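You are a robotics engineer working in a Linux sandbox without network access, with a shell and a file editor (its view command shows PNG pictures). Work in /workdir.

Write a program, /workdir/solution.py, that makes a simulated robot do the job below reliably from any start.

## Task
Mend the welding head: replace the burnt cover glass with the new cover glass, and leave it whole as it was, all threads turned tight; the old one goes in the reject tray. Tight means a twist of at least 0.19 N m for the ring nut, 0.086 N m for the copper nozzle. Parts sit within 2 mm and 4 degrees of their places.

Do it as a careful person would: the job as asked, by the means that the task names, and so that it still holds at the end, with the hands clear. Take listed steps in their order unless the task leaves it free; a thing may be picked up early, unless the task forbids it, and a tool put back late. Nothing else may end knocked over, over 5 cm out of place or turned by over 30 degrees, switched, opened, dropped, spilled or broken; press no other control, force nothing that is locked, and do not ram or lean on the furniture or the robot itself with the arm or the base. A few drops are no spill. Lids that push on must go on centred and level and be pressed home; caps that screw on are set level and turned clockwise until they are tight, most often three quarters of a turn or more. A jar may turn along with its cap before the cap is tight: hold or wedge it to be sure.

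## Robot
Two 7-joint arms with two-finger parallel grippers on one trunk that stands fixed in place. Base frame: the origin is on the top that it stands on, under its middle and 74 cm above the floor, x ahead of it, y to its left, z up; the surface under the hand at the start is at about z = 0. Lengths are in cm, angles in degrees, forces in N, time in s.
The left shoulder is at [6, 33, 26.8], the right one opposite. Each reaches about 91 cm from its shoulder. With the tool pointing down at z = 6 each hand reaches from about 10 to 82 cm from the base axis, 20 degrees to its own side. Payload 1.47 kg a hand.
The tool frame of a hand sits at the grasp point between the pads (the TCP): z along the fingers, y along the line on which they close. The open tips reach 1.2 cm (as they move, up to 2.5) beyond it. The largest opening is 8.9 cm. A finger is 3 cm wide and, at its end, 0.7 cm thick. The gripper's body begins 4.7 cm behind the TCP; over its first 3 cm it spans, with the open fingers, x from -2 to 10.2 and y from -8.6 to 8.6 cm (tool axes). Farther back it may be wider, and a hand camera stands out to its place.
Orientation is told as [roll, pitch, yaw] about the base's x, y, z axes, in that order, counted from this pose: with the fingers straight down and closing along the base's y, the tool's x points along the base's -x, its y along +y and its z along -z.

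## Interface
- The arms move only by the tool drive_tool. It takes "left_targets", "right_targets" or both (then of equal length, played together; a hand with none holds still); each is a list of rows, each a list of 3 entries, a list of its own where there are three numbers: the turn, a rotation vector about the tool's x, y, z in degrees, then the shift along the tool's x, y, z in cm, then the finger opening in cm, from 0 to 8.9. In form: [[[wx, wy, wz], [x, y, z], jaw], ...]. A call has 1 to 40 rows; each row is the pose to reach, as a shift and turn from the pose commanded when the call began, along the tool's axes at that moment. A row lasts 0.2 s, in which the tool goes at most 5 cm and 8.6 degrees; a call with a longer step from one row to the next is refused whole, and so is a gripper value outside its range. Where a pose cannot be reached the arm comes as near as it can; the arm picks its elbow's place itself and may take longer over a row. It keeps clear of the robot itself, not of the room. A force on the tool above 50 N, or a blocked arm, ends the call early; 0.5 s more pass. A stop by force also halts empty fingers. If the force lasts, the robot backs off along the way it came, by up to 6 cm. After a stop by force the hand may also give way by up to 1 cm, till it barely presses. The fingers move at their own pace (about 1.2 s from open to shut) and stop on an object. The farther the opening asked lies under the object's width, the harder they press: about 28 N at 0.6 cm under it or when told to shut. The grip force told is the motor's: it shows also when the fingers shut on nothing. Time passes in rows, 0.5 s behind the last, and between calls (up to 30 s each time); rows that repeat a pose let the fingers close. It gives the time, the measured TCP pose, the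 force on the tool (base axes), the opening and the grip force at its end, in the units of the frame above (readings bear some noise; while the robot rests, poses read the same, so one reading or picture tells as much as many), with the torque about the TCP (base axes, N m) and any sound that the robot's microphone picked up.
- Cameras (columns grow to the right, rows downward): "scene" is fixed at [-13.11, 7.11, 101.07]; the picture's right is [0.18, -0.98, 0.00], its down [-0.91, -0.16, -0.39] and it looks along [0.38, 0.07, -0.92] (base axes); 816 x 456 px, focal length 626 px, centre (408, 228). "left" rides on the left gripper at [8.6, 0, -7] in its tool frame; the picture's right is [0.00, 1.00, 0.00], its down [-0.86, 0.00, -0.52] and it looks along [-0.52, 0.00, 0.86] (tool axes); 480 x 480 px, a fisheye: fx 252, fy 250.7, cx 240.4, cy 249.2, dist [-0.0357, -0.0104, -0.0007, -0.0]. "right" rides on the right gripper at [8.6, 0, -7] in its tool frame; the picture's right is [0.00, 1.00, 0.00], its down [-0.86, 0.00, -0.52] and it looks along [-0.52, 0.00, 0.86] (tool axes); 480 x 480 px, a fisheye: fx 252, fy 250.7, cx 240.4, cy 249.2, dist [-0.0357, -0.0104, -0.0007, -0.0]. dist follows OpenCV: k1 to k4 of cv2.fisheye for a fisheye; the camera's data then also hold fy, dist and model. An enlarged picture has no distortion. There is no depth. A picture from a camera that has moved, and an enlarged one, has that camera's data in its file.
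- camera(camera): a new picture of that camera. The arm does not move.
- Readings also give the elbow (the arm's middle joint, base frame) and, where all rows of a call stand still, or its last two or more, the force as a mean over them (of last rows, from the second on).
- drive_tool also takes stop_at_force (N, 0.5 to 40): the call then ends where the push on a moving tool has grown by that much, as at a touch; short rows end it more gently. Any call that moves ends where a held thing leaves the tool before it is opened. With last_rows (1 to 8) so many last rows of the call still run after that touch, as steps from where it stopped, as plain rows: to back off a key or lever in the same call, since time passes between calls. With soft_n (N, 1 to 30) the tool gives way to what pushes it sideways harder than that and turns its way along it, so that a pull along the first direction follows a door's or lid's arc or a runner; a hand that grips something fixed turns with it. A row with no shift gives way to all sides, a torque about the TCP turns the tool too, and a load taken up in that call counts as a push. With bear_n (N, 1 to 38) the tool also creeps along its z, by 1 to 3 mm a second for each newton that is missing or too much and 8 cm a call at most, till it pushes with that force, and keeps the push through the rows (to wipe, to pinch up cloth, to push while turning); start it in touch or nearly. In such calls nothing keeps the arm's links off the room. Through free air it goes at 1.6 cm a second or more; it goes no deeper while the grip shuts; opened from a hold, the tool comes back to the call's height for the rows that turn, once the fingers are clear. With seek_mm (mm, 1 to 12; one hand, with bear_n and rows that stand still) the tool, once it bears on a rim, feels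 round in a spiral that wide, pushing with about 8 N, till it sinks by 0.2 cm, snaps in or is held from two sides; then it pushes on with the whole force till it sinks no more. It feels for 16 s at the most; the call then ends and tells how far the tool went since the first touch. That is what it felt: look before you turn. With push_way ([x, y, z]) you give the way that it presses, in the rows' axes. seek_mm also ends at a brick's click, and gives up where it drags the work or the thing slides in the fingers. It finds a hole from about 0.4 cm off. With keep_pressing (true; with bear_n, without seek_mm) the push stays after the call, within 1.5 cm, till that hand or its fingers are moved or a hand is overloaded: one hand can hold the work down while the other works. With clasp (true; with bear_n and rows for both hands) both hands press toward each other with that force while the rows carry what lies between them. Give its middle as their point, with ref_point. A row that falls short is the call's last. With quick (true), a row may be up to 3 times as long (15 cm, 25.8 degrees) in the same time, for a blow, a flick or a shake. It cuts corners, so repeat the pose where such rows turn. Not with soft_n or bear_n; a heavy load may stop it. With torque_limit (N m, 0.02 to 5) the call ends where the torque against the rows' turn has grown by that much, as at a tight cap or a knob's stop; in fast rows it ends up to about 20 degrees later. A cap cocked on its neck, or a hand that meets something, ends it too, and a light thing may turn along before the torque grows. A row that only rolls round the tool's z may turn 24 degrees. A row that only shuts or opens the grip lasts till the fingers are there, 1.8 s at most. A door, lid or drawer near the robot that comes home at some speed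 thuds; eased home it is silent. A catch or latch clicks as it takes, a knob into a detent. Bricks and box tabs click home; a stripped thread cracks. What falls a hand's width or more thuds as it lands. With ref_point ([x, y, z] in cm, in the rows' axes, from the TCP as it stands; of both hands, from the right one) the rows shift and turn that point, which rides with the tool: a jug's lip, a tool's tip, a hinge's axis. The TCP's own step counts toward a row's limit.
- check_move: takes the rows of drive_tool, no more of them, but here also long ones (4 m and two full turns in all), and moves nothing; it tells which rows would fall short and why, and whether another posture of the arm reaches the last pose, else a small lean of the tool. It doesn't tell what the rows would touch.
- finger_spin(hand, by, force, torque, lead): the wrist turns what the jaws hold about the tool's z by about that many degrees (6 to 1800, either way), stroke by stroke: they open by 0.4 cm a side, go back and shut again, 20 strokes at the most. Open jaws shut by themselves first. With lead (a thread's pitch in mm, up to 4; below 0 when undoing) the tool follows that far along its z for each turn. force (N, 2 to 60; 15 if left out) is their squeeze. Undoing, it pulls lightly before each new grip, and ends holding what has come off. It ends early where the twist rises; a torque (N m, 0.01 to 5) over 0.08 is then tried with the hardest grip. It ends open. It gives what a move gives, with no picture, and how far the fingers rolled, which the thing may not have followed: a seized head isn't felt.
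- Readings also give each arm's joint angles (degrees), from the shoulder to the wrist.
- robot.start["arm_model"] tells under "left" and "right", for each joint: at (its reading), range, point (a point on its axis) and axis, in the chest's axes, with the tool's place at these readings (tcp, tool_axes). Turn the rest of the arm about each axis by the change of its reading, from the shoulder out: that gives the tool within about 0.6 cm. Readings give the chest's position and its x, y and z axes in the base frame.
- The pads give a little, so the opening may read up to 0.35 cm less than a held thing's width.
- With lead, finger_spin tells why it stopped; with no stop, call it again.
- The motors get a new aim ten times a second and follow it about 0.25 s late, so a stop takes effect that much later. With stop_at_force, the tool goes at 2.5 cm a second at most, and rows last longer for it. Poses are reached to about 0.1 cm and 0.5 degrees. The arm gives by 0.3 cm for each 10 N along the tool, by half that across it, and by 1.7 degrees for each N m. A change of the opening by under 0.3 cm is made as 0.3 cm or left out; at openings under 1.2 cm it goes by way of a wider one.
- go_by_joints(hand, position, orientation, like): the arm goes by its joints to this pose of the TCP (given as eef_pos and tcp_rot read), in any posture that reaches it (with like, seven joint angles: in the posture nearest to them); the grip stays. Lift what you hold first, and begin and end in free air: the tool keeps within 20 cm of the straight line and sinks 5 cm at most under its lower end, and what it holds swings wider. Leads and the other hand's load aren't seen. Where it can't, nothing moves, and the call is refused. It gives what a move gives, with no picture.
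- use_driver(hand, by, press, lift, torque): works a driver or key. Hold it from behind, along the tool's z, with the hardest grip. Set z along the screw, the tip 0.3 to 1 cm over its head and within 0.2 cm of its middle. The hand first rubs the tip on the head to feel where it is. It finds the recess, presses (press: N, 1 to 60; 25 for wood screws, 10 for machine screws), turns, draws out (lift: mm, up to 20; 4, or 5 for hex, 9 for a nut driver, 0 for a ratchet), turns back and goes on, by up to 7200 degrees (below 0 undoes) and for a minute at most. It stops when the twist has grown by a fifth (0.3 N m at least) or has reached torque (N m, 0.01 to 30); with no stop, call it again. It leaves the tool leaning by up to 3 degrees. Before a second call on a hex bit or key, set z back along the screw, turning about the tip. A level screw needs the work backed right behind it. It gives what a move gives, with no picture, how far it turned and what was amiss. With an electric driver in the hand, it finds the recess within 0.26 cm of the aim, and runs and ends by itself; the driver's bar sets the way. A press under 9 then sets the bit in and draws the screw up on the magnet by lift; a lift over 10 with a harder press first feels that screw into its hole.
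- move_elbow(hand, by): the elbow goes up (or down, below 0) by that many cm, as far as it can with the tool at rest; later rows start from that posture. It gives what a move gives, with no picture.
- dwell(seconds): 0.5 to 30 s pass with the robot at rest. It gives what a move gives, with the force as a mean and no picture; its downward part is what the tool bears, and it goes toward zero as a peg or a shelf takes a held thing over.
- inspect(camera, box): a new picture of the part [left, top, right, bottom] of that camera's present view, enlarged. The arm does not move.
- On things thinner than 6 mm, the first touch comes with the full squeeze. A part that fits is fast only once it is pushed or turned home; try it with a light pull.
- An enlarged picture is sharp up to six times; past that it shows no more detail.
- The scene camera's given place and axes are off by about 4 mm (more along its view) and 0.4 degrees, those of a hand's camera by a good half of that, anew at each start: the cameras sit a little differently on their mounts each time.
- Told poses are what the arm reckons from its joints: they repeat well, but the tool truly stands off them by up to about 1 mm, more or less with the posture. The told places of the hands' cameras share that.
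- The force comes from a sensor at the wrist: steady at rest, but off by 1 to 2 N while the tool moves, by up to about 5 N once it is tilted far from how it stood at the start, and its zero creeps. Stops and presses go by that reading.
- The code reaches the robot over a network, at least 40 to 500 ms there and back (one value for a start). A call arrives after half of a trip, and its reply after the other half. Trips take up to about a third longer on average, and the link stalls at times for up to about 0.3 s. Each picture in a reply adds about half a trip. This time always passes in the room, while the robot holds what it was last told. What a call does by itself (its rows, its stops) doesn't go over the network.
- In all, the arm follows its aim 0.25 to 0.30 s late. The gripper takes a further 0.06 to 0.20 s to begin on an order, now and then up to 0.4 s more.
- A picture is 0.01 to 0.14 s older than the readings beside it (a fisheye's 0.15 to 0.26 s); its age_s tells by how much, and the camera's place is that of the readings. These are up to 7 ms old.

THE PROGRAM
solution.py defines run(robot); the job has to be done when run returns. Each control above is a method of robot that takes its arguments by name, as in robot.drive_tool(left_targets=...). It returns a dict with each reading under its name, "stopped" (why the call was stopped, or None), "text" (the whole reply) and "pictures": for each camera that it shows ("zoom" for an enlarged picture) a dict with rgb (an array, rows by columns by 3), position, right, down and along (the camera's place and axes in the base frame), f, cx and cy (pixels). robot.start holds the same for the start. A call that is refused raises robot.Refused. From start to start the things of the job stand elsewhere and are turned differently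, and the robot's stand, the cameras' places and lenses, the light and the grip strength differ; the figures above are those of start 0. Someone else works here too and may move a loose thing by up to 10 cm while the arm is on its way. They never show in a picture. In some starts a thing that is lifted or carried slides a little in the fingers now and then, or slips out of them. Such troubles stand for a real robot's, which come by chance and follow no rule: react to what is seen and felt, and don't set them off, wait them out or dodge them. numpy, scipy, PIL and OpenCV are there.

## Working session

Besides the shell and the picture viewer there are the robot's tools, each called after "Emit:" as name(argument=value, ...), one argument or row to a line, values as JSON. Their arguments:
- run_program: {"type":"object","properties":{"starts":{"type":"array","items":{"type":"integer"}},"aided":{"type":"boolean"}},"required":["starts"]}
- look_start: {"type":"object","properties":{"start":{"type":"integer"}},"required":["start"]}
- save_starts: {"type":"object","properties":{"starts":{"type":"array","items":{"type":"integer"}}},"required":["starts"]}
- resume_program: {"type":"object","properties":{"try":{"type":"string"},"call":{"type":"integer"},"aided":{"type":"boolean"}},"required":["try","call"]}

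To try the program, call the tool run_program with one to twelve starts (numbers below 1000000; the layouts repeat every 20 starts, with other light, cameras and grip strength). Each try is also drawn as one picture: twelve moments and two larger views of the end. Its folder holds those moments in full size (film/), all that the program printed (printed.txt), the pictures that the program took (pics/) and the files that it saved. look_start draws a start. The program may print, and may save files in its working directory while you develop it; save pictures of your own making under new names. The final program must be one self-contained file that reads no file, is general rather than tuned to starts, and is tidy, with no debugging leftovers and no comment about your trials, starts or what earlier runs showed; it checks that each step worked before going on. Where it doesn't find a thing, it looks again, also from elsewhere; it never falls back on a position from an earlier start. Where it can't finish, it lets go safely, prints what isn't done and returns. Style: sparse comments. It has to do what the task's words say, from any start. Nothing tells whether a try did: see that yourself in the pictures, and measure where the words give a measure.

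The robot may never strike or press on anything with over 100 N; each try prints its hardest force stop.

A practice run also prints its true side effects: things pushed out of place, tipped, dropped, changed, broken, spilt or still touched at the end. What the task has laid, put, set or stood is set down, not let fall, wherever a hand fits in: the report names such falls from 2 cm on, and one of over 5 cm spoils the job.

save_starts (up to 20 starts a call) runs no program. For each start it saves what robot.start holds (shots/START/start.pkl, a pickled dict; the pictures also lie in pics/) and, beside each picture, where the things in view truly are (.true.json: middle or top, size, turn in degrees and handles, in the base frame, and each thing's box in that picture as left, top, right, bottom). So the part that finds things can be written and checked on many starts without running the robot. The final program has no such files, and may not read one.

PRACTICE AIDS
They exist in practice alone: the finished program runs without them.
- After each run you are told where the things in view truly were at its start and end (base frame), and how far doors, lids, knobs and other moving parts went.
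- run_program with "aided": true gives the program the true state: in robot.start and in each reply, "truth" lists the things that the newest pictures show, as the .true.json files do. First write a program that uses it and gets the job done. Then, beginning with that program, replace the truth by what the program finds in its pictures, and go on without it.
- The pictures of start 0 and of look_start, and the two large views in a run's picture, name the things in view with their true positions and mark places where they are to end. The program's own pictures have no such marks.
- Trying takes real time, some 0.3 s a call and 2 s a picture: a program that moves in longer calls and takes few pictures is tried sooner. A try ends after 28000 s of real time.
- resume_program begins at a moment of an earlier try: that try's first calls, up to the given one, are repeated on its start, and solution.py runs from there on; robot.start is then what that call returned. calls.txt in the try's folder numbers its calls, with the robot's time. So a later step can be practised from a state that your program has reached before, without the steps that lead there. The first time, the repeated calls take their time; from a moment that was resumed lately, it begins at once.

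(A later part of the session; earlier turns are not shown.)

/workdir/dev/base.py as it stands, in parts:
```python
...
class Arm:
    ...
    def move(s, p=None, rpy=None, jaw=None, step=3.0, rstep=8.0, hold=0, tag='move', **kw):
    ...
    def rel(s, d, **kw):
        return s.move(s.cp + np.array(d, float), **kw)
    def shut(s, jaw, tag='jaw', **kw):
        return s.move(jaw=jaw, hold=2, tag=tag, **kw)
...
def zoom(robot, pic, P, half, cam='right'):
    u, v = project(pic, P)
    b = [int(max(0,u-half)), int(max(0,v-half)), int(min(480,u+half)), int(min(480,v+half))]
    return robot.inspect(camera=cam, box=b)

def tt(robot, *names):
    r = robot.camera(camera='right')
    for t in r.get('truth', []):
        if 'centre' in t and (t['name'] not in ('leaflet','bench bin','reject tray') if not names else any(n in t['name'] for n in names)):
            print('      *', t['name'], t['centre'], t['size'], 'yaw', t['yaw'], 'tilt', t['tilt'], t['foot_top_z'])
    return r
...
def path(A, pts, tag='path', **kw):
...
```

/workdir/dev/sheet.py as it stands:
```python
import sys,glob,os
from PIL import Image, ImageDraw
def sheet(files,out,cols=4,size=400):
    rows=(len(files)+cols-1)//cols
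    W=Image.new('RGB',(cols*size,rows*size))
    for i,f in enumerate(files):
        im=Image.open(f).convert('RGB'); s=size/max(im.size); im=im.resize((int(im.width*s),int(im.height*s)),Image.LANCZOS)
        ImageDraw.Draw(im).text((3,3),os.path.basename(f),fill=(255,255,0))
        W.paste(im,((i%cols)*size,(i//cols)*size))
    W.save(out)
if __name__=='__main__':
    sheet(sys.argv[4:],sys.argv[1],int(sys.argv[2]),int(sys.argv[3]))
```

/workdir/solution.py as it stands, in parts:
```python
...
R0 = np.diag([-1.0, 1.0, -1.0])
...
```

Emit:
resume_program(
  try="009_start0",
  call=37,
  aided=true,
)

```text
start 0: the program ran to its end; ended at 110 s after 48 calls; force stops 0; side effects: none; picture: runs/011_start0/film.png
truly, at the start (base frame, cm): new cover glass middle [27.6, -2.0, 0.8], turned -42.0 degrees; nose cone middle [22.0, 20.0, 11.4], turned -90.0 degrees; spatter shield middle [22.0, 20.0, 13.9], turned -90.0 degrees; ring nut middle [22.0, 20.0, 9.0], turned -90.0 degrees; copper nozzle middle [22.0, 20.0, 15.8], turned -90.0 degrees; reject tray top [16.8, -1.2, 0.4], turned -73.0 degrees; leaflet middle [44.4, 20.9, 13.3], turned -82.0 degrees; bench bin middle [53.0, 62.0, 4.3], turned -90.0 degrees; reject tray middle [16.8, -1.2, 1.3], turned -73.0 degrees
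truly, at the end (base frame, cm): new cover glass middle [27.6, -2.0, 0.8], turned -42.0 degrees; gas ring middle [27.6, -2.0, 1.8], turned -88.0 degrees; seal ring middle [27.6, -2.0, 2.8], turned -87.0 degrees; nose cone middle [30.0, -15.0, 3.8], turned -148.0 degrees; spatter shield middle [30.0, -15.0, 6.3], turned -148.0 degrees; ring nut middle [30.1, -15.0, 2.3], turned -124.0 degrees; copper nozzle middle [30.0, -15.0, 8.1], turned -148.0 degrees; burnt cover glass middle [16.7, -1.1, 1.2], turned -88.0 degrees; reject tray top [16.9, -1.1, 0.4], turned -73.0 degrees; leaflet middle [44.4, 20.9, 13.3], turned -82.0 degrees; reject tray middle [16.9, -1.1, 1.3], turned -73.0 degrees
ped in row 9 (right hand): the force on the tool changed by as much as was asked; the commanded pose now lies on the row's line, as far along as the tool got
jaw            t=91.7 p=[27.6  -2.03  4.15] rpy=[0.1 0.1 0. ] F=[0.  0.  0.2] T=[-0.02  0.01  0.  ] o=4.2 g=0.1 stop=None
move           t=93.0 p=[27.5  -2.01 13.11] rpy=[0.2 0.  0.1] F=[ 0.3 -0.1 -0.1] T=[0.02 0.05 0.  ] o=4.2 g=0.0 stop=None
      * new cover glass [27.6, -2.0, 0.8] [3.0, 3.0, 1.6] yaw -42.0 tilt 0 [0.0, 1.6]
      * gas ring [27.6, -2.0, 1.8] [3.0, 3.0, 1.6] yaw -88.0 tilt 0 [1.0, 2.6]
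      * seal ring [27.6, -2.0, 2.8] [3.0, 3.0, 1.5] yaw -87.0 tilt 0 [2.0, 3.5]
move           t=94.9 p=[22.11 20.06 12.97] rpy=[-0.2  0.1 -0.1] F=[-0.1  0.   0. ] T=[0.01 0.   0.  ] o=4.2 g=0.0 stop=None
      * burnt cover glass [22.0, 20.0, 7.7] [3.0, 3.0, 1.6] yaw -88.0 tilt 0 [6.9, 8.5]
move           t=96.4 p=[22.   20.03 10.19] rpy=[-0.1  0.1  0. ] F=[ 0.  -0.1  0.1] T=[0.01 0.02 0.  ] o=4.2 g=0.0 stop=None
jaw            t=98.2 p=[22.02 20.04 10.3 ] rpy=[-0.1  0.  -0.1] F=[-0.2 -1.   2.7] T=[ 0.    0.01 -0.01] o=3.0 g=27.6 stop=None
move           t=99.8 p=[22.   20.04 12.79] rpy=[-0.1  0.1 -0.1] F=[-0.1  0.   0.1] T=[ 0.01 -0.01  0.01] o=3.0 g=27.5 stop=None
      * burnt cover glass [22.0, 20.1, 10.2] [3.0, 3.0, 1.6] yaw -88.0 tilt 0 [9.4, 11.0]
move           t=101.9 p=[16.75 -1.15 12.72] rpy=[-0.1  0.1 -0.1] F=[0.2 0.1 0.3] T=[-0.02  0.04  0.  ] o=3.0 g=27.2 stop=None
move           t=103.2 p=[16.75 -1.16  4.51] rpy=[-0.1  0.1  0. ] F=[-0.1  0.   0. ] T=[-0.02 -0.01  0.01] o=3.0 g=27.5 stop=None
move           t=104.7 p=[16.71 -1.15  3.78] rpy=[-0.1  0.1  0. ] F=[ 0.2 -0.1  0.8] T=[0.   0.02 0.01] o=3.0 g=27.1 stop=stopped in row 4 (right hand): the force on the tool changed by as much as was asked; the commanded pose now lies on the row's line, as far along as the tool got
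    stopped in row 4 (right hand): the force on the tool changed by as much as was asked; the commanded pose now lies on the row's line, as far along as the tool got
jaw            t=106.3 p=[16.71 -1.15  3.77] rpy=[-0.1  0.1  0. ] F=[0.1 0.  0.2] T=[-0.01  0.02  0.  ] o=4.2 g=0.0 stop=None
move           t=107.5 p=[16.83 -1.24 13.19] rpy=[0. 0. 0.] F=[ 0.  -0.1  0.2] T=[0.02 0.01 0.01] o=4.2 g=0.1 stop=None
move           t=109.4 p=[22.08 19.97 13.1 ] rpy=[-0.3  0.2  0. ] F=[ 0.1 -0.2  0. ] T=[0.03 0.03 0.01] o=4.2 g=0.0 stop=None
      * burnt cover glass [16.7, -1.1, 1.2] [3.0, 3.0, 1.6] yaw -88.0 tilt 0 [0.4, 2.0]
```

```bash
cd /workdir; d=$(ls -d runs/* | tail -1); cat $d/printed.txt | grep -v "^    stopped" | cut -c1-130 | head -42; python3 dev/sheet.py pics/a.png 4 400 $(ls $d/pics/*zoom.png)
```

```text
move           t=62.8 p=[21.99 20.01 22.01] rpy=[-0.2  0.  -0.1] F=[-0.1  0.  -2.6] T=[ 0.   -0.02  0.  ] o=5.11 g=27.3 stop=None
      * nose cone [22.0, 20.0, 18.3] [4.2, 4.2, 7.5] yaw -149.0 tilt 1 [14.5, 22.1]
      * ring nut [22.1, 20.0, 18.1] [5.2, 5.2, 4.5] yaw -125.0 tilt 1 [15.7, 20.4]
move           t=65.5 p=[ 29.87 -15.03  22.02] rpy=[-0.2  0.1  0. ] F=[ 0.   0.2 -2.4] T=[-0.03  0.02  0.  ] o=5.11 g=27.2 stop=No
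move           t=66.9 p=[ 29.92 -15.02   8.34] rpy=[0.  0.1 0.1] F=[-0.1  0.2 -2.4] T=[-0.02 -0.01  0.  ] o=5.11 g=27.4 stop=None
move           t=69.4 p=[ 29.98 -14.99   6.3 ] rpy=[0.  0.1 0. ] F=[ 0.   0.1 -0.7] T=[-0.02  0.    0.  ] o=5.11 g=27.4 stop=stopp
      * nose cone [30.0, -15.0, 3.8] [4.2, 4.2, 7.5] yaw -148.0 tilt 0 [0.0, 7.5]
      * ring nut [30.1, -15.0, 2.4] [5.2, 5.2, 4.5] yaw -125.0 tilt 0 [0.1, 4.6]
jaw            t=71.2 p=[ 29.89 -15.     6.27] rpy=[0.  0.1 0. ] F=[-0.1  0.2  0.2] T=[-0.03  0.01 -0.01] o=6.16 g=0.1 stop=None
move           t=72.6 p=[ 29.88 -15.06  15.99] rpy=[0.1 0.  0. ] F=[0.  0.1 0.2] T=[-0.01  0.01  0.  ] o=6.16 g=0.0 stop=None
      * nose cone [30.0, -15.0, 3.8] [4.2, 4.2, 7.5] yaw -148.0 tilt 0 [0.0, 7.5]
      * ring nut [30.1, -15.0, 2.3] [5.2, 5.2, 4.5] yaw -124.0 tilt 0 [0.0, 4.5]
move           t=73.8 p=[ 29.92 -15.07  21.92] rpy=[0.  0.1 0. ] F=[ 0.   0.  -0.2] T=[-0.02  0.02  0.01] o=6.16 g=0.1 stop=None
move           t=76.6 p=[19.99 19.98 17.82] rpy=[0.  0.1 0. ] F=[-0.1  0.1  0.4] T=[-0.01  0.    0.01] o=4.16 g=0.0 stop=None
move           t=77.6 p=[17.99 19.99 11.94] rpy=[0.  0.1 0. ] F=[ 0.1 -0.2  0.3] T=[ 0.03  0.01 -0.01] o=4.16 g=0.1 stop=None
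      * gas ring [22.0, 19.9, 8.7] [3.0, 3.0, 1.6] yaw -87.0 tilt 0 [7.9, 9.5]
      * seal ring [22.0, 19.9, 9.7] [3.0, 3.0, 1.5] yaw -87.0 tilt 0 [8.9, 10.4]
      * burnt cover glass [22.0, 20.0, 7.7] [3.0, 3.0, 1.6] yaw -88.0 tilt 0 [6.9, 8.5]
move           t=79.0 p=[22.02 19.93 14.38] rpy=[0.1 0.1 0. ] F=[ 0.1 -0.4 -0.2] T=[0.04 0.03 0.  ] o=4.16 g=0.2 stop=None
move           t=80.4 p=[22.07 19.97 11.02] rpy=[0.  0.1 0. ] F=[0.  0.1 0.3] T=[-0.01  0.01  0.01] o=4.16 g=0.1 stop=None
      * gas ring [22.0, 19.9, 8.7] [3.0, 3.0, 1.6] yaw -87.0 tilt 0 [7.9, 9.5]
      * seal ring [22.0, 19.9, 9.7] [3.0, 3.0, 1.5] yaw -87.0 tilt 0 [8.9, 10.4]
      * burnt cover glass [22.0, 20.0, 7.7] [3.0, 3.0, 1.6] yaw -88.0 tilt 0 [6.9, 8.5]
jaw            t=82.7 p=[22.04 19.98 11.06] rpy=[0.1 0.1 0. ] F=[-0.1  0.2  0.4] T=[-0.01 -0.01  0.01] o=3.0 g=26.9 stop=None
move           t=84.1 p=[22.02 19.97 13.07] rpy=[0.1 0.1 0. ] F=[ 0.1  0.  -0.6] T=[ 0.    0.01 -0.01] o=3.0 g=27.1 stop=None
      * gas ring [22.0, 20.0, 10.7] [3.0, 3.0, 1.6] yaw -88.0 tilt 0 [9.9, 11.5]
      * seal ring [22.0, 20.0, 11.6] [3.0, 3.0, 1.5] yaw -87.0 tilt 0 [10.9, 12.4]
      * burnt cover glass [22.0, 20.0, 7.7] [3.0, 3.0, 1.6] yaw -88.0 tilt 0 [6.9, 8.5]
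move           t=86.2 p=[27.57 -2.1  13.02] rpy=[0.1 0.1 0. ] F=[-0.2  0.  -0.7] T=[-0.01 -0.02 -0.01] o=3.0 g=26.6 stop=None
move           t=87.5 p=[27.58 -2.01  5.5 ] rpy=[0.1 0.1 0. ] F=[-0.1 -0.1 -0.7] T=[0.01 0.   0.  ] o=3.0 g=27.3 stop=None
      * new cover glass [27.6, -2.0, 0.8] [3.0, 3.0, 1.6] yaw -42.0 tilt 0 [0.0, 1.6]
      * gas ring [27.5, -2.0, 3.1] [3.0, 3.0, 1.6] yaw -88.0 tilt 0 [2.3, 3.9]
      * seal ring [27.6, -2.0, 4.1] [3.0, 3.0, 1.5] yaw -87.0 tilt 0 [3.3, 4.8]
move           t=90.1 p=[27.6  -2.03  4.15] rpy=[0.1 0.1 0. ] F=[0.2 0.2 0.7] T=[-0.01 -0.01  0.  ] o=3.0 g=27.5 stop=stopped in r
jaw            t=91.7 p=[27.6  -2.03  4.15] rpy=[0.1 0.1 0. ] F=[0.  0.  0.2] T=[-0.02  0.01  0.  ] o=4.2 g=0.1 stop=None
move           t=93.0 p=[27.5  -2.01 13.11] rpy=[0.2 0.  0.1] F=[ 0.3 -0.1 -0.1] T=[0.02 0.05 0.  ] o=4.2 g=0.0 stop=None
      * new cover glass [27.6, -2.0, 0.8] [3.0, 3.0, 1.6] yaw -42.0 tilt 0 [0.0, 1.6]
      * gas ring [27.6, -2.0, 1.8] [3.0, 3.0, 1.6] yaw -88.0 tilt 0 [1.0, 2.6]
      * seal ring [27.6, -2.0, 2.8] [3.0, 3.0, 1.5] yaw -87.0 tilt 0 [2.0, 3.5]
move           t=94.9 p=[22.11 20.06 12.97] rpy=[-0.2  0.1 -0.1] F=[-0.1  0.   0. ] T=[0.01 0.   0.  ] o=4.2 g=0.0 stop=None
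      * burnt cover glass [22.0, 20.0, 7.7] [3.0, 3.0, 1.6] yaw -88.0 tilt 0 [6.9, 8.5]
move           t=96.4 p=[22.   20.03 10.19] rpy=[-0.1  0.1  0. ] F=[ 0.  -0.1  0.1] T=[0.01 0.02 0.  ] o=4.2 g=0.0 stop=None
```

View /workdir/pics/a.png

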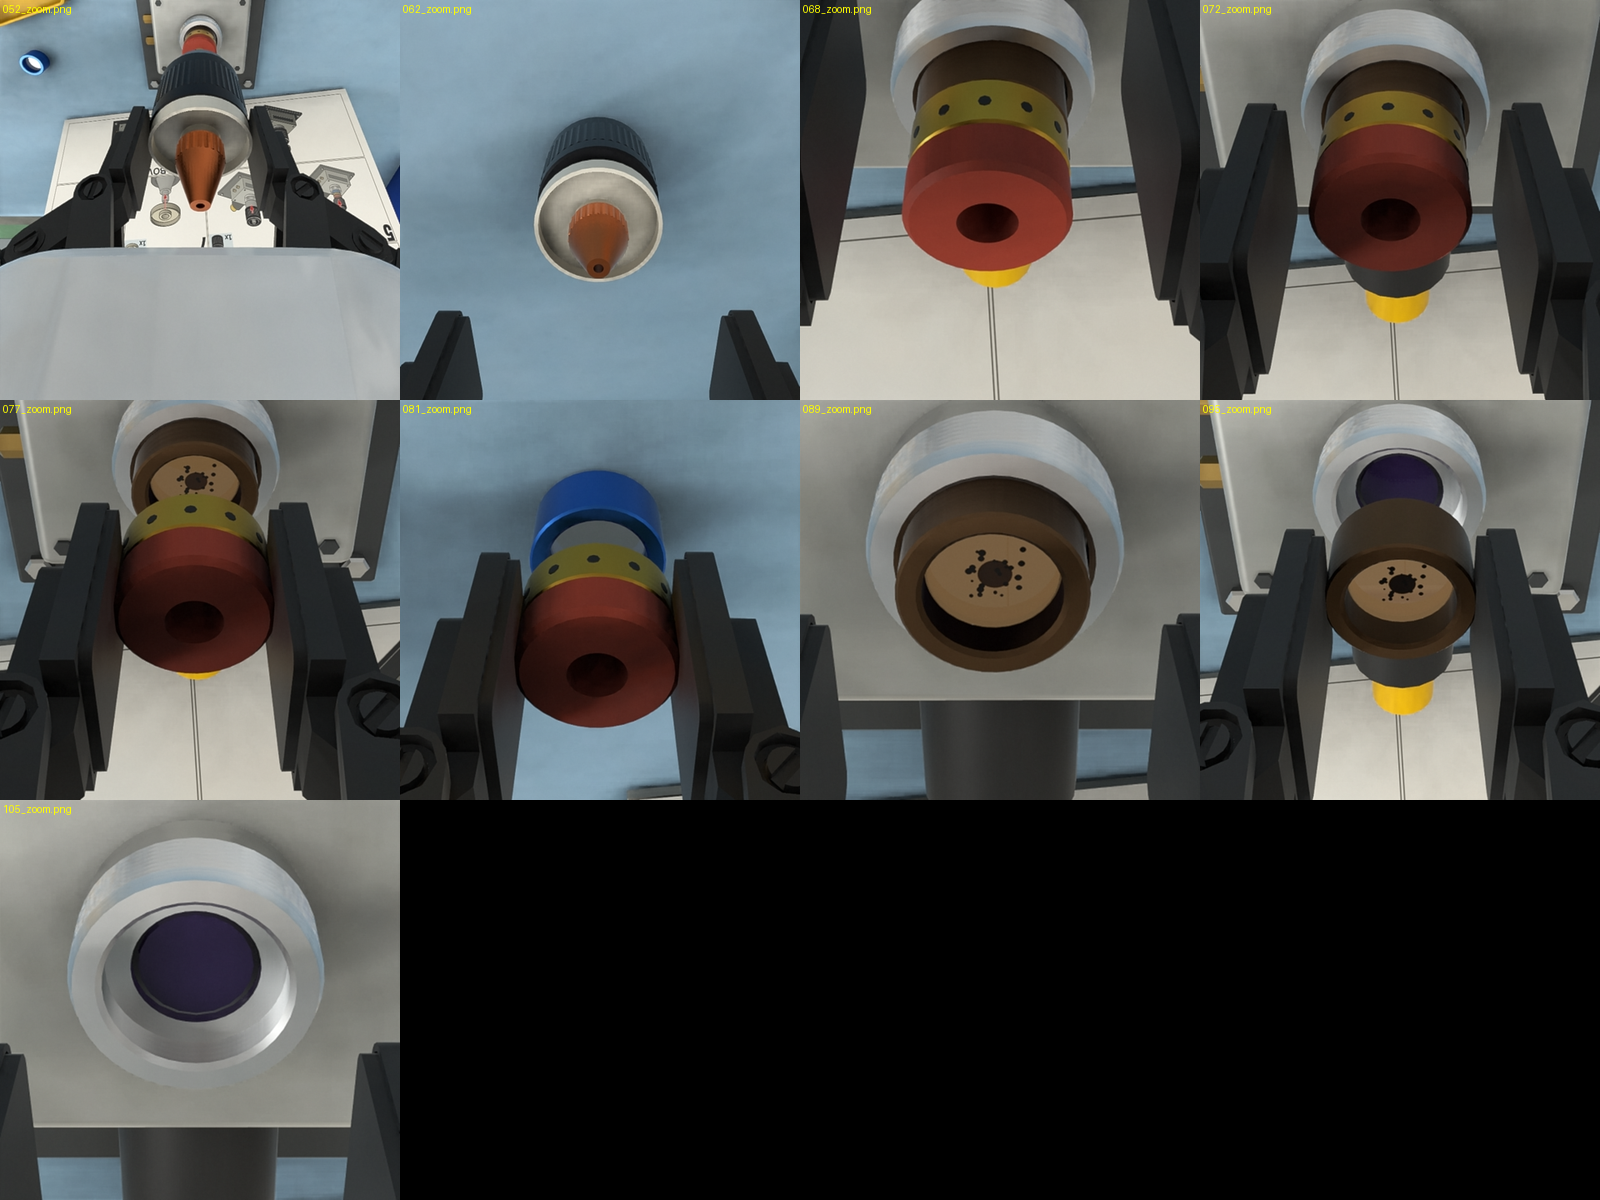

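```bash
cd /workdir; tail -2 runs/011_start0/calls.txt; cat > dev/e9.py <<'EOF'
def look(robot, P, half, *names):
    pic = tt(robot, *names)['pictures']['right']
    zoom(robot, pic, P, half)
def run(robot):
    A = Arm(robot, 'right'); A.jaw = 4.2
    H = np.array([22., 20.]); G = np.array([27.6,-2.0]); T = np.array([16.8,-1.2]); N = np.array([30.05,-15.])
    A.move([*G, 13.1], [0,0,0], step=4)
    A.move([*G, 3.45], step=3)
    A.shut(2.3)
    A.move([*G, 12.2], step=3)
    A.move([*H, 12.2], step=4)
    look(robot, [*H, 10], 70, 'gas', 'seal', 'new')
    A.move([*H, 9.8], step=0.2, stop_at_force=5)
    tt(robot, 'gas', 'seal', 'new')
    A.shut(4.2)
    A.move([*H, 20], step=4, jaw=6.2)
    A.move([*N, 20], step=4)
    A.move([*N, 6.1], step=3)
    A.shut(4.5)
    A.move([*N, 19.5], step=3)
    A.move([*H, 19.5], [0,0,60], step=3)
    look(robot, [*H, 18], 130, 'nut', 'cone')
    A.move([*H, 12.8], step=0.3, stop_at_force=5)
    tt(robot, 'nut', 'cone', 'nozzle')
    z = A.pos[2] - 0.1
    for k in range(9):
        P = lambda dz=0: [H[0], H[1], z+dz]
        r = path(A, [(P(),60,4.5)]+[(P(-0.0656*i/14), 60-157.5*i/14, 4.5) for i in range(1,15)], 'stroke', torque_limit=0.15)
        z -= 0.0656
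        tt(robot, 'nut', 'cone')
        if r['stopped']: break
        path(A, [(P(),-97.5,4.5),(P(),-97.5,5.8)]+[(P(), -97.5+157.5*i/7, 5.8) for i in range(1,8)], 'back')
    y = A.rpy[2]
    for k in range(8):
        A.move(rpy=[0,0,y-3*(k+1)], hold=1)
        if A.torque[2] > 0.36: break
    tt(robot, 'nut', 'cone')
    A.shut(6.2)
    A.rel([0,0,8]); tt(robot)
EOF
cat dev/base.py dev/e9.py > solution.py
```

```text
84 109.5 s camera
85 109.6 s inspect
```

Emit:
resume_program(
  try="011_start0",
  call=85,
  aided=true,
)

```text
start 0: the program ran to its end; ended at 196 s after 50 calls; force stops 0; side effects: none; picture: runs/012_start0/film.png
truly, at the start (base frame, cm): new cover glass middle [27.6, -2.0, 0.8], turned -42.0 degrees; nose cone middle [22.0, 20.0, 11.4], turned -90.0 degrees; spatter shield middle [22.0, 20.0, 13.9], turned -90.0 degrees; ring nut middle [22.0, 20.0, 9.0], turned -90.0 degrees; copper nozzle middle [22.0, 20.0, 15.8], turned -90.0 degrees; reject tray top [16.8, -1.2, 0.4], turned -73.0 degrees; leaflet middle [44.4, 20.9, 13.3], turned -82.0 degrees; bench bin middle [53.0, 62.0, 4.3], turned -90.0 degrees; reject tray middle [16.8, -1.2, 1.3], turned -73.0 degrees
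truly, at the end (base frame, cm): new cover glass middle [22.0, 20.0, 7.7], turned -43.0 degrees; gas ring middle [22.0, 20.0, 8.7], turned -88.0 degrees; seal ring middle [22.1, 20.0, 9.7], turned -87.0 degrees; nose cone middle [22.0, 20.0, 11.4], turned -87.0 degrees; spatter shield middle [22.0, 20.0, 13.9], turned -87.0 degrees; ring nut middle [22.0, 20.0, 9.0], turned -65.0 degrees; copper nozzle middle [22.0, 20.0, 15.8], turned -87.0 degrees; burnt cover glass middle [16.7, -1.1, 1.2], turned -83.0 degrees; reject tray top [16.9, -1.1, 0.4], turned -73.0 degrees; leaflet middle [44.4, 20.9, 13.3], turned -82.0 degrees; reject tray middle [16.9, -1.1, 1.3], turned -73.0 degrees
.99 19.98 12.95] rpy=[ 0.   0.1 60.2] F=[ 0.3 -0.1  0. ] T=[0.02 0.03 0.01] o=5.76 g=0.1 stop=None
stroke         t=187.0 p=[21.97 19.98 12.95] rpy=[ -0.2  -0.1 -61.6] F=[-0.7 -0.2  0.9] T=[ 0.04  0.05 -0.23] o=5.07 g=27.9 stop=stopped in row 14 (right hand): the torque grew by the amount asked; the commanded pose is now the measured one
    stopped in row 14 (right hand): the torque grew by the amount asked; the commanded pose is now the measured one
      * nose cone [22.0, 20.0, 11.4] [4.2, 4.2, 7.5] yaw -87.0 tilt 0 [7.7, 15.2]
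      * ring nut [22.0, 20.0, 9.0] [5.2, 5.2, 4.5] yaw -51.0 tilt 0 [6.8, 11.3]
move           t=188.1 p=[21.97 19.98 12.95] rpy=[ -0.2  -0.1 -63.7] F=[ 0.2 -0.1  0.3] T=[0.02 0.02 0.25] o=5.07 g=28.0 stop=None
move           t=189.2 p=[21.97 19.98 12.95] rpy=[ -0.2  -0.1 -66.6] F=[0.2 0.1 0.1] T=[-0.02  0.04  0.29] o=5.07 g=28.0 stop=None
move           t=190.2 p=[21.97 19.98 12.95] rpy=[ -0.1  -0.1 -69.3] F=[ 0.3 -0.1  0.1] T=[0.02 0.04 0.32] o=5.07 g=27.7 stop=None
move           t=191.2 p=[21.96 19.98 12.95] rpy=[ -0.1  -0.1 -72.4] F=[ 0.2 -0.2  0.4] T=[-0.01  0.03  0.36] o=5.07 g=27.7 stop=None
move           t=192.2 p=[21.96 19.98 12.94] rpy=[ -0.1  -0.2 -75.4] F=[ 0.3 -0.2  0.4] T=[-0.02  0.01  0.32] o=5.07 g=27.5 stop=None
move           t=193.3 p=[21.95 20.01 12.94] rpy=[ -0.1  -0.1 -77.9] F=[0.7 0.2 0.4] T=[-0.01  0.04  0.65] o=5.11 g=28.0 stop=None
      * nose cone [22.0, 20.0, 11.4] [4.2, 4.2, 7.5] yaw -87.0 tilt 0 [7.7, 15.2]
      * ring nut [22.0, 20.0, 9.0] [5.2, 5.2, 4.5] yaw -65.0 tilt 0 [6.8, 11.3]
jaw            t=195.0 p=[21.95 20.01 12.94] rpy=[ -0.1  -0.1 -78.9] F=[0.2 0.  0.2] T=[0.01 0.03 0.  ] o=6.19 g=0.0 stop=None
move           t=196.3 p=[21.94 19.93 20.88] rpy=[  0.    0.1 -78.9] F=[ 0.3 -0.2 -0.2] T=[0.01 0.06 0.  ] o=6.19 g=0.1 stop=None
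      * new cover glass [22.0, 20.0, 7.7] [3.0, 3.0, 1.6] yaw -43.0 tilt 0 [6.9, 8.5]
      * gas ring [22.0, 20.0, 8.7] [3.0, 3.0, 1.6] yaw -88.0 tilt 0 [7.9, 9.5]
      * seal ring [22.1, 20.0, 9.7] [3.0, 3.0, 1.5] yaw -87.0 tilt 0 [8.9, 10.4]
      * nose cone [22.0, 20.0, 11.4] [4.2, 4.2, 7.5] yaw -87.0 tilt 0 [7.7, 15.2]
      * spatter shield [22.0, 20.0, 13.9] [5.0, 5.0, 0.9] yaw -87.0 tilt 0 [13.5, 14.4]
      * ring nut [22.0, 20.0, 9.0] [5.2, 5.2, 4.5] yaw -65.0 tilt 0 [6.8, 11.3]
      * copper nozzle [22.0, 20.0, 15.8] [2.2, 2.2, 3.0] yaw -87.0 tilt 0 [14.3, 17.3]
      * burnt cover glass [16.7, -1.1, 1.2] [3.0, 3.0, 1.6] yaw -83.0 tilt 0 [0.4, 2.0]
```

```bash
cd /workdir; d=$(ls -d runs/* | tail -1); cat $d/printed.txt | grep -v "^    stopped" | cut -c1-130 | head -52
```

```text
move           t=112.3 p=[27.47 -1.92 13.14] rpy=[ 0.1  0.1 -0.1] F=[ 0.3 -0.1 -0.1] T=[0.01 0.04 0.  ] o=4.16 g=0.1 stop=None
move           t=113.7 p=[27.53 -1.98  3.42] rpy=[ 0.1  0.2 -0.2] F=[0.3 0.  0.2] T=[0.01 0.06 0.01] o=4.16 g=0.1 stop=None
jaw            t=116.5 p=[27.52 -1.98  3.44] rpy=[ 0.1  0.1 -0.1] F=[0.  0.3 0.2] T=[-0.01  0.03  0.  ] o=2.96 g=27.4 stop=None
move           t=117.7 p=[27.4  -2.07 12.21] rpy=[ 0.1  0.1 -0.1] F=[ 0.3 -0.1 -1. ] T=[0.02 0.05 0.  ] o=2.96 g=27.6 stop=None
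move           t=119.5 p=[21.98 20.01 12.17] rpy=[ 0.1  0.1 -0.2] F=[ 0.1  0.  -0.5] T=[0.   0.04 0.  ] o=2.96 g=27.0 stop=None
      * new cover glass [22.0, 20.0, 9.5] [3.0, 3.0, 1.6] yaw -43.0 tilt 0 [8.7, 10.3]
      * gas ring [22.0, 20.0, 10.5] [3.0, 3.0, 1.6] yaw -88.0 tilt 0 [9.7, 11.3]
      * seal ring [22.1, 20.0, 11.4] [3.0, 3.0, 1.5] yaw -87.0 tilt 0 [10.7, 12.2]
move           t=122.7 p=[21.96 20.01 10.35] rpy=[ 0.2  0.1 -0.2] F=[ 0.2 -0.4  0.5] T=[0.   0.05 0.  ] o=2.96 g=27.6 stop=stopped
      * new cover glass [22.0, 20.0, 7.7] [3.0, 3.0, 1.6] yaw -43.0 tilt 0 [6.9, 8.5]
      * gas ring [22.0, 20.0, 8.7] [3.0, 3.0, 1.6] yaw -88.0 tilt 0 [7.9, 9.5]
      * seal ring [22.1, 20.0, 9.7] [3.0, 3.0, 1.5] yaw -87.0 tilt 0 [8.9, 10.4]
jaw            t=124.4 p=[21.97 20.01 10.35] rpy=[ 0.2  0.1 -0.2] F=[ 0.2 -0.1  0.1] T=[0.01 0.04 0.01] o=4.2 g=0.0 stop=None
move           t=125.7 p=[22.07 20.05 20.02] rpy=[ 0.2  0.1 -0.2] F=[ 0.4 -0.2 -0.1] T=[0.02 0.06 0.  ] o=6.19 g=0.2 stop=None
move           t=128.1 p=[ 29.99 -15.05  20.08] rpy=[ 0.4  0.1 -0.1] F=[ 0.2 -0.1  0. ] T=[0.   0.04 0.  ] o=6.19 g=0.0 stop=None
move           t=129.7 p=[ 30.07 -15.01   6.25] rpy=[ 0.1  0.2 -0.1] F=[ 0.1 -0.4 -0.1] T=[0.05 0.04 0.  ] o=6.19 g=0.0 stop=None
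jaw            t=131.6 p=[ 30.08 -15.02   6.26] rpy=[ 0.2  0.1 -0.1] F=[ 0.1 -0.2  0.1] T=[0.02 0.03 0.  ] o=5.07 g=27.8 stop=None
move           t=133.2 p=[ 30.05 -14.96  19.61] rpy=[ 0.1  0.2 -0.2] F=[ 0.1 -0.1 -2.7] T=[0.01 0.03 0.  ] o=5.07 g=27.4 stop=None
move           t=136.3 p=[21.98 20.02 19.44] rpy=[-0.1  0.  59.9] F=[ 0.5 -0.3 -2.3] T=[0.01 0.08 0.  ] o=5.07 g=27.9 stop=None
      * ring nut [22.1, 20.0, 15.4] [5.2, 5.2, 4.5] yaw -64.0 tilt 0 [13.1, 17.7]
move           t=141.7 p=[21.96 20.03 13.46] rpy=[-0.1  0.1 59.9] F=[ 0.1 -0.3  0.4] T=[-0.02  0.05 -0.01] o=5.07 g=27.6 stop=stop
      * nose cone [22.0, 20.0, 11.4] [4.2, 4.2, 7.5] yaw -87.0 tilt 0 [7.7, 15.2]
      * ring nut [22.0, 20.0, 9.5] [5.2, 5.2, 4.5] yaw -64.0 tilt 0 [7.2, 11.7]
      * copper nozzle [22.0, 20.0, 15.8] [2.2, 2.2, 3.0] yaw -87.0 tilt 0 [14.3, 17.3]
stroke         t=145.4 p=[21.96 20.   13.39] rpy=[ -0.1  -0.2 -97.5] F=[-1.6 -1.1  3.5] T=[-0.02  0.04  0.04] o=5.07 g=27.7 stop=N
      * nose cone [22.0, 20.0, 11.4] [4.2, 4.2, 7.5] yaw -87.0 tilt 0 [7.7, 15.2]
      * ring nut [22.0, 20.0, 9.4] [5.2, 5.2, 4.5] yaw 139.0 tilt 0 [7.1, 11.6]
back           t=148.4 p=[22.02 19.99 13.34] rpy=[-0.1 -0.3 60.4] F=[0.4 0.2 0. ] T=[-0.02  0.06  0.01] o=5.76 g=0.1 stop=None
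stroke         t=152.4 p=[21.96 19.96 13.28] rpy=[ -0.1  -0.2 -97.4] F=[-2.3 -1.1  0.4] T=[-0.02  0.27  0.02] o=5.07 g=27.8 stop=N
      * nose cone [22.0, 20.0, 11.4] [4.2, 4.2, 7.5] yaw -87.0 tilt 0 [7.7, 15.2]
      * ring nut [22.0, 20.0, 9.3] [5.2, 5.2, 4.5] yaw -19.0 tilt 0 [7.1, 11.6]
back           t=155.4 p=[22.05 19.96 13.22] rpy=[-0.1 -0.2 60.3] F=[ 0.  -0.3  0.1] T=[0.05 0.02 0.01] o=5.76 g=0.1 stop=None
stroke         t=159.4 p=[21.95 19.96 13.15] rpy=[ -0.1  -0.2 -97.7] F=[-2.7 -1.1  0.3] T=[0.   0.01 0.03] o=5.11 g=27.5 stop=None
      * nose cone [22.0, 20.0, 11.4] [4.2, 4.2, 7.5] yaw -87.0 tilt 0 [7.7, 15.2]
      * ring nut [22.0, 20.0, 9.3] [5.2, 5.2, 4.5] yaw -177.0 tilt 0 [7.0, 11.5]
back           t=162.2 p=[21.99 19.93 13.17] rpy=[-0.2 -0.2 60.3] F=[ 0.1 -0.2 -0.1] T=[0.02 0.03 0.  ] o=5.76 g=0.2 stop=None
stroke         t=166.6 p=[21.94 19.96 13.14] rpy=[ -0.1  -0.2 -97.3] F=[-2.4 -1.2  2.9] T=[-0.07  0.31  0.05] o=5.07 g=27.2 stop=N
      * nose cone [22.0, 20.0, 11.4] [4.2, 4.2, 7.5] yaw -87.0 tilt 0 [7.7, 15.2]
      * ring nut [22.0, 20.0, 9.2] [5.2, 5.2, 4.5] yaw 26.0 tilt 0 [6.9, 11.4]
back           t=169.6 p=[22.05 19.94 13.06] rpy=[-0.2 -0.2 60.2] F=[0.2 0.1 0.2] T=[-0.02  0.05  0.  ] o=5.76 g=0.1 stop=None
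stroke         t=173.8 p=[21.94 19.98 13.  ] rpy=[ -0.1  -0.1 -97.4] F=[-2.9 -0.6  0.5] T=[0.   0.25 0.03] o=5.07 g=27.7 stop=None
      * nose cone [22.0, 20.0, 11.4] [4.2, 4.2, 7.5] yaw -87.0 tilt 0 [7.7, 15.2]
      * ring nut [22.0, 20.0, 9.1] [5.2, 5.2, 4.5] yaw -131.0 tilt 0 [6.9, 11.4]
back           t=176.6 p=[22.02 20.   13.07] rpy=[-0.1 -0.1 60.5] F=[ 0.1 -0.1  0. ] T=[0.02 0.02 0.  ] o=5.76 g=0.1 stop=None
stroke         t=180.6 p=[21.94 19.94 13.  ] rpy=[  0.   -0.2 -97.4] F=[-2.3  0.1  1.2] T=[-0.03 -0.01  0.04] o=5.07 g=27.4 stop=N
      * nose cone [22.0, 20.0, 11.4] [4.2, 4.2, 7.5] yaw -87.0 tilt 0 [7.7, 15.2]
      * ring nut [22.0, 20.0, 9.1] [5.2, 5.2, 4.5] yaw 71.0 tilt 0 [6.8, 11.3]
back           t=183.3 p=[21.99 19.98 12.95] rpy=[ 0.   0.1 60.2] F=[ 0.3 -0.1  0. ] T=[0.02 0.03 0.01] o=5.76 g=0.1 stop=None
stroke         t=187.0 p=[21.97 19.98 12.95] rpy=[ -0.2  -0.1 -61.6] F=[-0.7 -0.2  0.9] T=[ 0.04  0.05 -0.23] o=5.07 g=27.9 stop=s
      * nose cone [22.0, 20.0, 11.4] [4.2, 4.2, 7.5] yaw -87.0 tilt 0 [7.7, 15.2]
      * ring nut [22.0, 20.0, 9.0] [5.2, 5.2, 4.5] yaw -51.0 tilt 0 [6.8, 11.3]
move           t=188.1 p=[21.97 19.98 12.95] rpy=[ -0.2  -0.1 -63.7] F=[ 0.2 -0.1  0.3] T=[0.02 0.02 0.25] o=5.07 g=28.0 stop=None
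```

```bash
cd /workdir; cat > dev/motion.py <<'EOF'
"""Replace the cover glass of the welding head.

The ring nut is undone and lifted off together with the cone, shield and nozzle, so the
nozzle's thread stays shut. Lengths are in cm, angles in degrees, forces in N.
"""
from collections import namedtuple

import cv2
import numpy as np
from scipy import ndimage
from scipy.optimize import least_squares
from scipy.spatial.transform import Rotation

UP = np.array([0.0, 0.0, 1.0])
DOWN = np.diag([-1.0, 1.0, -1.0])
SHOULDER = {"left": np.array([6.0, 33.0]), "right": np.array([6.0, -33.0])}


class Trouble(Exception):
    pass


def unit(v):
    return v / np.maximum(np.linalg.norm(v, axis=-1, keepdims=True), 1e-9)


def at(xy, z):
    return np.array([xy[0], xy[1], z], float)


def turn(rotvec):
    return Rotation.from_rotvec(rotvec, degrees=True).as_matrix()


def bearing(v):
    return float(np.degrees(np.arctan2(v[1], v[0])))


def heading(angle):
    return np.array([np.cos(np.radians(angle)), np.sin(np.radians(angle)), 0.0])


def apart(a, b):
    return float(np.hypot(a[0] - b[0], a[1] - b[1]))


def tip_reach(opening):
    """How far the fingertips stand beyond the TCP."""
    return float(np.interp(opening, [2.2, 3, 4, 5, 6, 7, 8.9], [2.52, 2.47, 2.39, 2.27, 2.09, 1.87, 1.21]))


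# ---------------------------------------------------------------- arms

class Pose(namedtuple("Pose", "p yaw lean")):
    """A TCP pose: place, unwrapped yaw, and a lean (rotation vector) away from pointing down."""

    def __new__(cls, p, yaw, lean=(0, 0, 0)):
        return super().__new__(cls, np.array(p, float), float(yaw), np.array(lean, float))

    @property
    def axes(self):
        return turn(self.lean) @ turn(UP * self.yaw) @ DOWN

    def shifted(self, by):
        return Pose(self.p + by, self.yaw, self.lean)

    def at_height(self, z):
        return Pose(at(self.p, z), self.yaw, self.lean)

    def toward(self, other, t):
        return Pose(*(a + (b - a) * t for a, b in zip(self, other)))


def steps_between(a, b, step=4.0, swing=8.0):
    shift, lean = np.linalg.norm(b.p - a.p), np.linalg.norm(b.lean - a.lean)
    n = max(1, int(np.ceil(max(shift / step, (abs(b.yaw - a.yaw) + lean) / swing) - 1e-6)))
    return [a.toward(b, (i + 1) / n) for i in range(n)]


class Arm:
    def __init__(self, robot, side):
        self.robot, self.side = robot, side
        self.aim = Pose(np.zeros(3), 0.0)
        self.read(robot.start)
        self.aim = self.measured()
        self.jaw = min(self.opening, 8.9)

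    def read(self, reply):
        self.reply = reply
        self.pos = np.array(reply[self.side + "_eef_pos"], float)
        self.axes = Rotation.from_euler("xyz", reply[self.side + "_tcp_rot"], degrees=True).as_matrix() @ DOWN
        self.force = np.array(reply[self.side + "_force"], float)
        self.twist = float(reply[self.side + "_ft_torque"][2])
        self.opening = float(reply[self.side + "_opening"])
        self.squeeze = float(reply[self.side + "_grasp_force"])

    def measured(self):
        normal = np.cross(-UP, self.axes[:, 2])
        lean = unit(normal) * np.degrees(np.arctan2(np.linalg.norm(normal), -self.axes[2, 2]))
        yaw = bearing((turn(-lean) @ self.axes @ DOWN)[:, 0])
        return Pose(self.pos, self.aim.yaw + (yaw - self.aim.yaw + 180) % 360 - 180, lean)

    def rows(self, track):
        back = self.aim.axes.T
        return {self.side + "_targets": [
            [Rotation.from_matrix(back @ pose.axes).as_rotvec(degrees=True).tolist(),
             (back @ (pose.p - self.aim.p)).tolist(), float(jaw)] for pose, jaw in track]}

    def play(self, track, **options):
        """Drive through (pose, opening) rows; False if the arm stopped or fell short."""
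        while track:
            n = next((i for i, (pose, _) in enumerate(track) if i == 40 or abs(pose.yaw - self.aim.yaw) > 175), len(track))
            part, track = track[:n], track[n:]
            start, (end, self.jaw) = self.aim, part[-1]
            self.read(self.robot.drive_tool(**self.rows(part), **options))
            stopped = self.reply["stopped"]
            if stopped and "row's line" in stopped and end.yaw == start.yaw:
                way = unit(end.p - start.p)
                self.aim = start.shifted(way * ((self.pos - start.p) @ way))
                return False
            if stopped or "out of reach" in self.reply["text"]:
                self.aim = start.toward(end, 0.5)
                self.aim = self.measured()
                return False
            self.aim = end
        return True

    def move(self, *poses, jaw=None, step=4.0, rest=0, **options):
        track, last = [], self.aim
        for pose in poses:
            rolls = np.allclose(pose.p, last.p) and np.allclose(pose.lean, last.lean)
            track += steps_between(last, pose, step, 22.6 if rolls else 8.0)
            last = pose
        jaw = self.jaw if jaw is None else jaw
        return self.play([(pose, jaw) for pose in track + [last] * rest], **options)

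    def set_jaw(self, opening):
        return self.play([(self.aim, opening)])

    def reaches(self, *poses):
        track, last = [], self.aim
        for pose in poses:
            track += steps_between(last, pose, 12.0, 45.0)
            last = pose
        reply = self.robot.check_move(**self.rows([(pose, self.jaw) for pose in track[:40]]))
        return "fall short" not in reply["text"]

    def most_yaw(self, p):
        """The largest yaw at p before the wrist's last joint runs out."""
        return bearing(p[:2] - SHOULDER[self.side]) - 10


def park(arm):
    """Swing the idle arm round its shoulder, away from the work."""
    centre, start = SHOULDER[arm.side], arm.aim
    first, radius = bearing(start.p[:2] - centre), apart(start.p, centre)
    poses = []
    for angle in np.linspace(first, 140, int(abs(140 - first) / 7) + 2)[1:]:
        reach = np.interp(angle, [max(first, 60), 140], [radius, 42])
        height = np.interp(angle, [first, first + 25], [start.p[2], max(start.p[2], 42)])
        poses.append(Pose(at(centre, height) + reach * heading(angle), start.yaw + angle - first))
    return arm.move(*poses, step=4.9)
EOF
cat > dev/dbg.py <<'EOF'
import pickle
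def truth(r, name):
    for t in r.get('truth', []):
        if t['name'] == name and 'centre' in t: return t
def ptruth(r, *names):
    for t in r.get('truth', []):
        if 'centre' in t and (t['name'] not in ('leaflet','bench bin') if not names else any(n in t['name'] for n in names)):
            print('      *', t['name'], t['centre'], 'yaw', t['yaw'], 'tilt', t['tilt'])
def extra(r):
    return ' / '.join(l for l in r['text'].split('\n') if not l.startswith(('left_','right_','chest','clock')) and 'joints allow' not in l)
_read = Arm.read
def _logread(s, r):
    _read(s, r); k = s.side
    print(f"[{k[0]}] t={r['clock']} p={r[k+'_eef_pos']} rpy={r[k+'_tcp_rot']} F={r[k+'_force']} T={r[k+'_ft_torque']} o={s.opening} g={s.squeeze} j7={r[k+'_joint angles'][6]}", extra(r)[:150])
Arm.read = _logread
EOF
cat > dev/s1.py <<'EOF'
def fish(pic, P):
    d = np.asarray(P, float) - pic['position']
    x, y, z = d @ pic['right'], d @ pic['down'], d @ pic['along']
    r = np.hypot(x, y); th = np.arctan2(r, z); k = pic['dist']
    td = th*(1+k[0]*th**2+k[1]*th**4+k[2]*th**6+k[3]*th**8); sc = td/np.maximum(r, 1e-9)
    return np.array([pic['cx']+pic['f']*x*sc, pic['cy']+pic['fy']*y*sc]), np.linalg.norm(d)
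def run(robot):
    A = Arm(robot, 'right'); L = Arm(robot, 'left'); data = []
    p0 = robot.start['pictures']['right']; R0 = A.axes.copy(); t0 = A.pos.copy()
    def zoom(tag, P, rad):
        M = A.axes @ R0.T
        pic = dict(p0, position=A.pos + M@(p0['position']-t0), right=M@p0['right'], down=M@p0['down'], along=M@p0['along'])
        (u, v), d = fish(pic, P); h = 252*rad/d
        r = robot.inspect(camera='right', box=[int(max(0,u-h)), int(max(0,v-h)), int(min(480,u+h)), int(min(480,v+h))])
        data.append(dict(tag=tag, pic=r['pictures']['zoom'], truth=r.get('truth'), pos=A.pos, axes=A.axes, opening=A.opening))
        pickle.dump(data, open('data.pkl', 'wb'))
        return r
    H = np.array(truth(robot.start, 'copper nozzle')['centre'])
    park(L); print(L.reply['left_joint angles'])
    A.move(Pose([25, 0, A.aim.p[2]], 0), rest=1)
    r = robot.camera(camera='right'); ptruth(r, 'new', 'tray'); G = np.array(truth(r, 'new cover glass')['centre'])
    data.append(dict(tag='survey', pic=r['pictures']['right'], truth=r.get('truth'), pos=A.pos, axes=A.axes, opening=A.opening))
    c = H + [1, -3, 0]
    for z, yaw in ((27, 55), (27, -30), (20.5, -30), (20.5, 55)):
        pose = Pose(at(c, z), yaw)
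        print('reach', A.reaches(pose))
        A.move(pose, rest=1, jaw=5.8); zoom('head', at(H, 15), 4.5)
    print([l for l in A.reply['text'].split('\n') if 'allow' in l])
    A.move(Pose([25, 0, 22], 0), jaw=4.2)
    for attempt in range(3):
        for yaw in (0, 20, -20, 40, -40, 60, -60, 80, -90, -120, -240):
            if yaw <= A.most_yaw(G) and A.reaches(Pose(at(G, 10), yaw), Pose(at(G, 3.4), yaw)): break
        else: print('no yaw'); return
        print('yaw', yaw)
        A.move(Pose(at(G, 10), yaw), rest=1, jaw=4.2)
        r = zoom('glass', G, 3.5); ptruth(r, 'new', 'tray')
        r = robot.camera(camera='right'); ptruth(r, 'new', 'tray')
        G2 = np.array(truth(r, 'new cover glass')['centre'])
        if apart(G, G2) < 0.2: break
        G = G2
    A.move(Pose(at(G, 3.4), yaw), step=3)
    ptruth(zoom('glass low', G, 3.5), 'new')
    A.set_jaw(2.3)
    for k in range(2):
        for pose in (Pose(at(G, 7), yaw), Pose(at(G, 12), yaw), Pose([25, 0, 12], 0), Pose(at(G, 12), yaw), Pose(at(G, 4), yaw)):
            A.move(pose, rest=1)
            ptruth(zoom('held', A.pos - 1.5*UP, 3.5), 'new')
        A.move(Pose(at(G, 3.0), yaw), step=0.3, stop_at_force=3)
        A.set_jaw(4.2)
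        if k == 0: A.set_jaw(2.3)
    A.move(Pose(at(G, 12), yaw))
EOF
cat dev/motion.py dev/dbg.py dev/s1.py > solution.py
```

```text
(no output)
```

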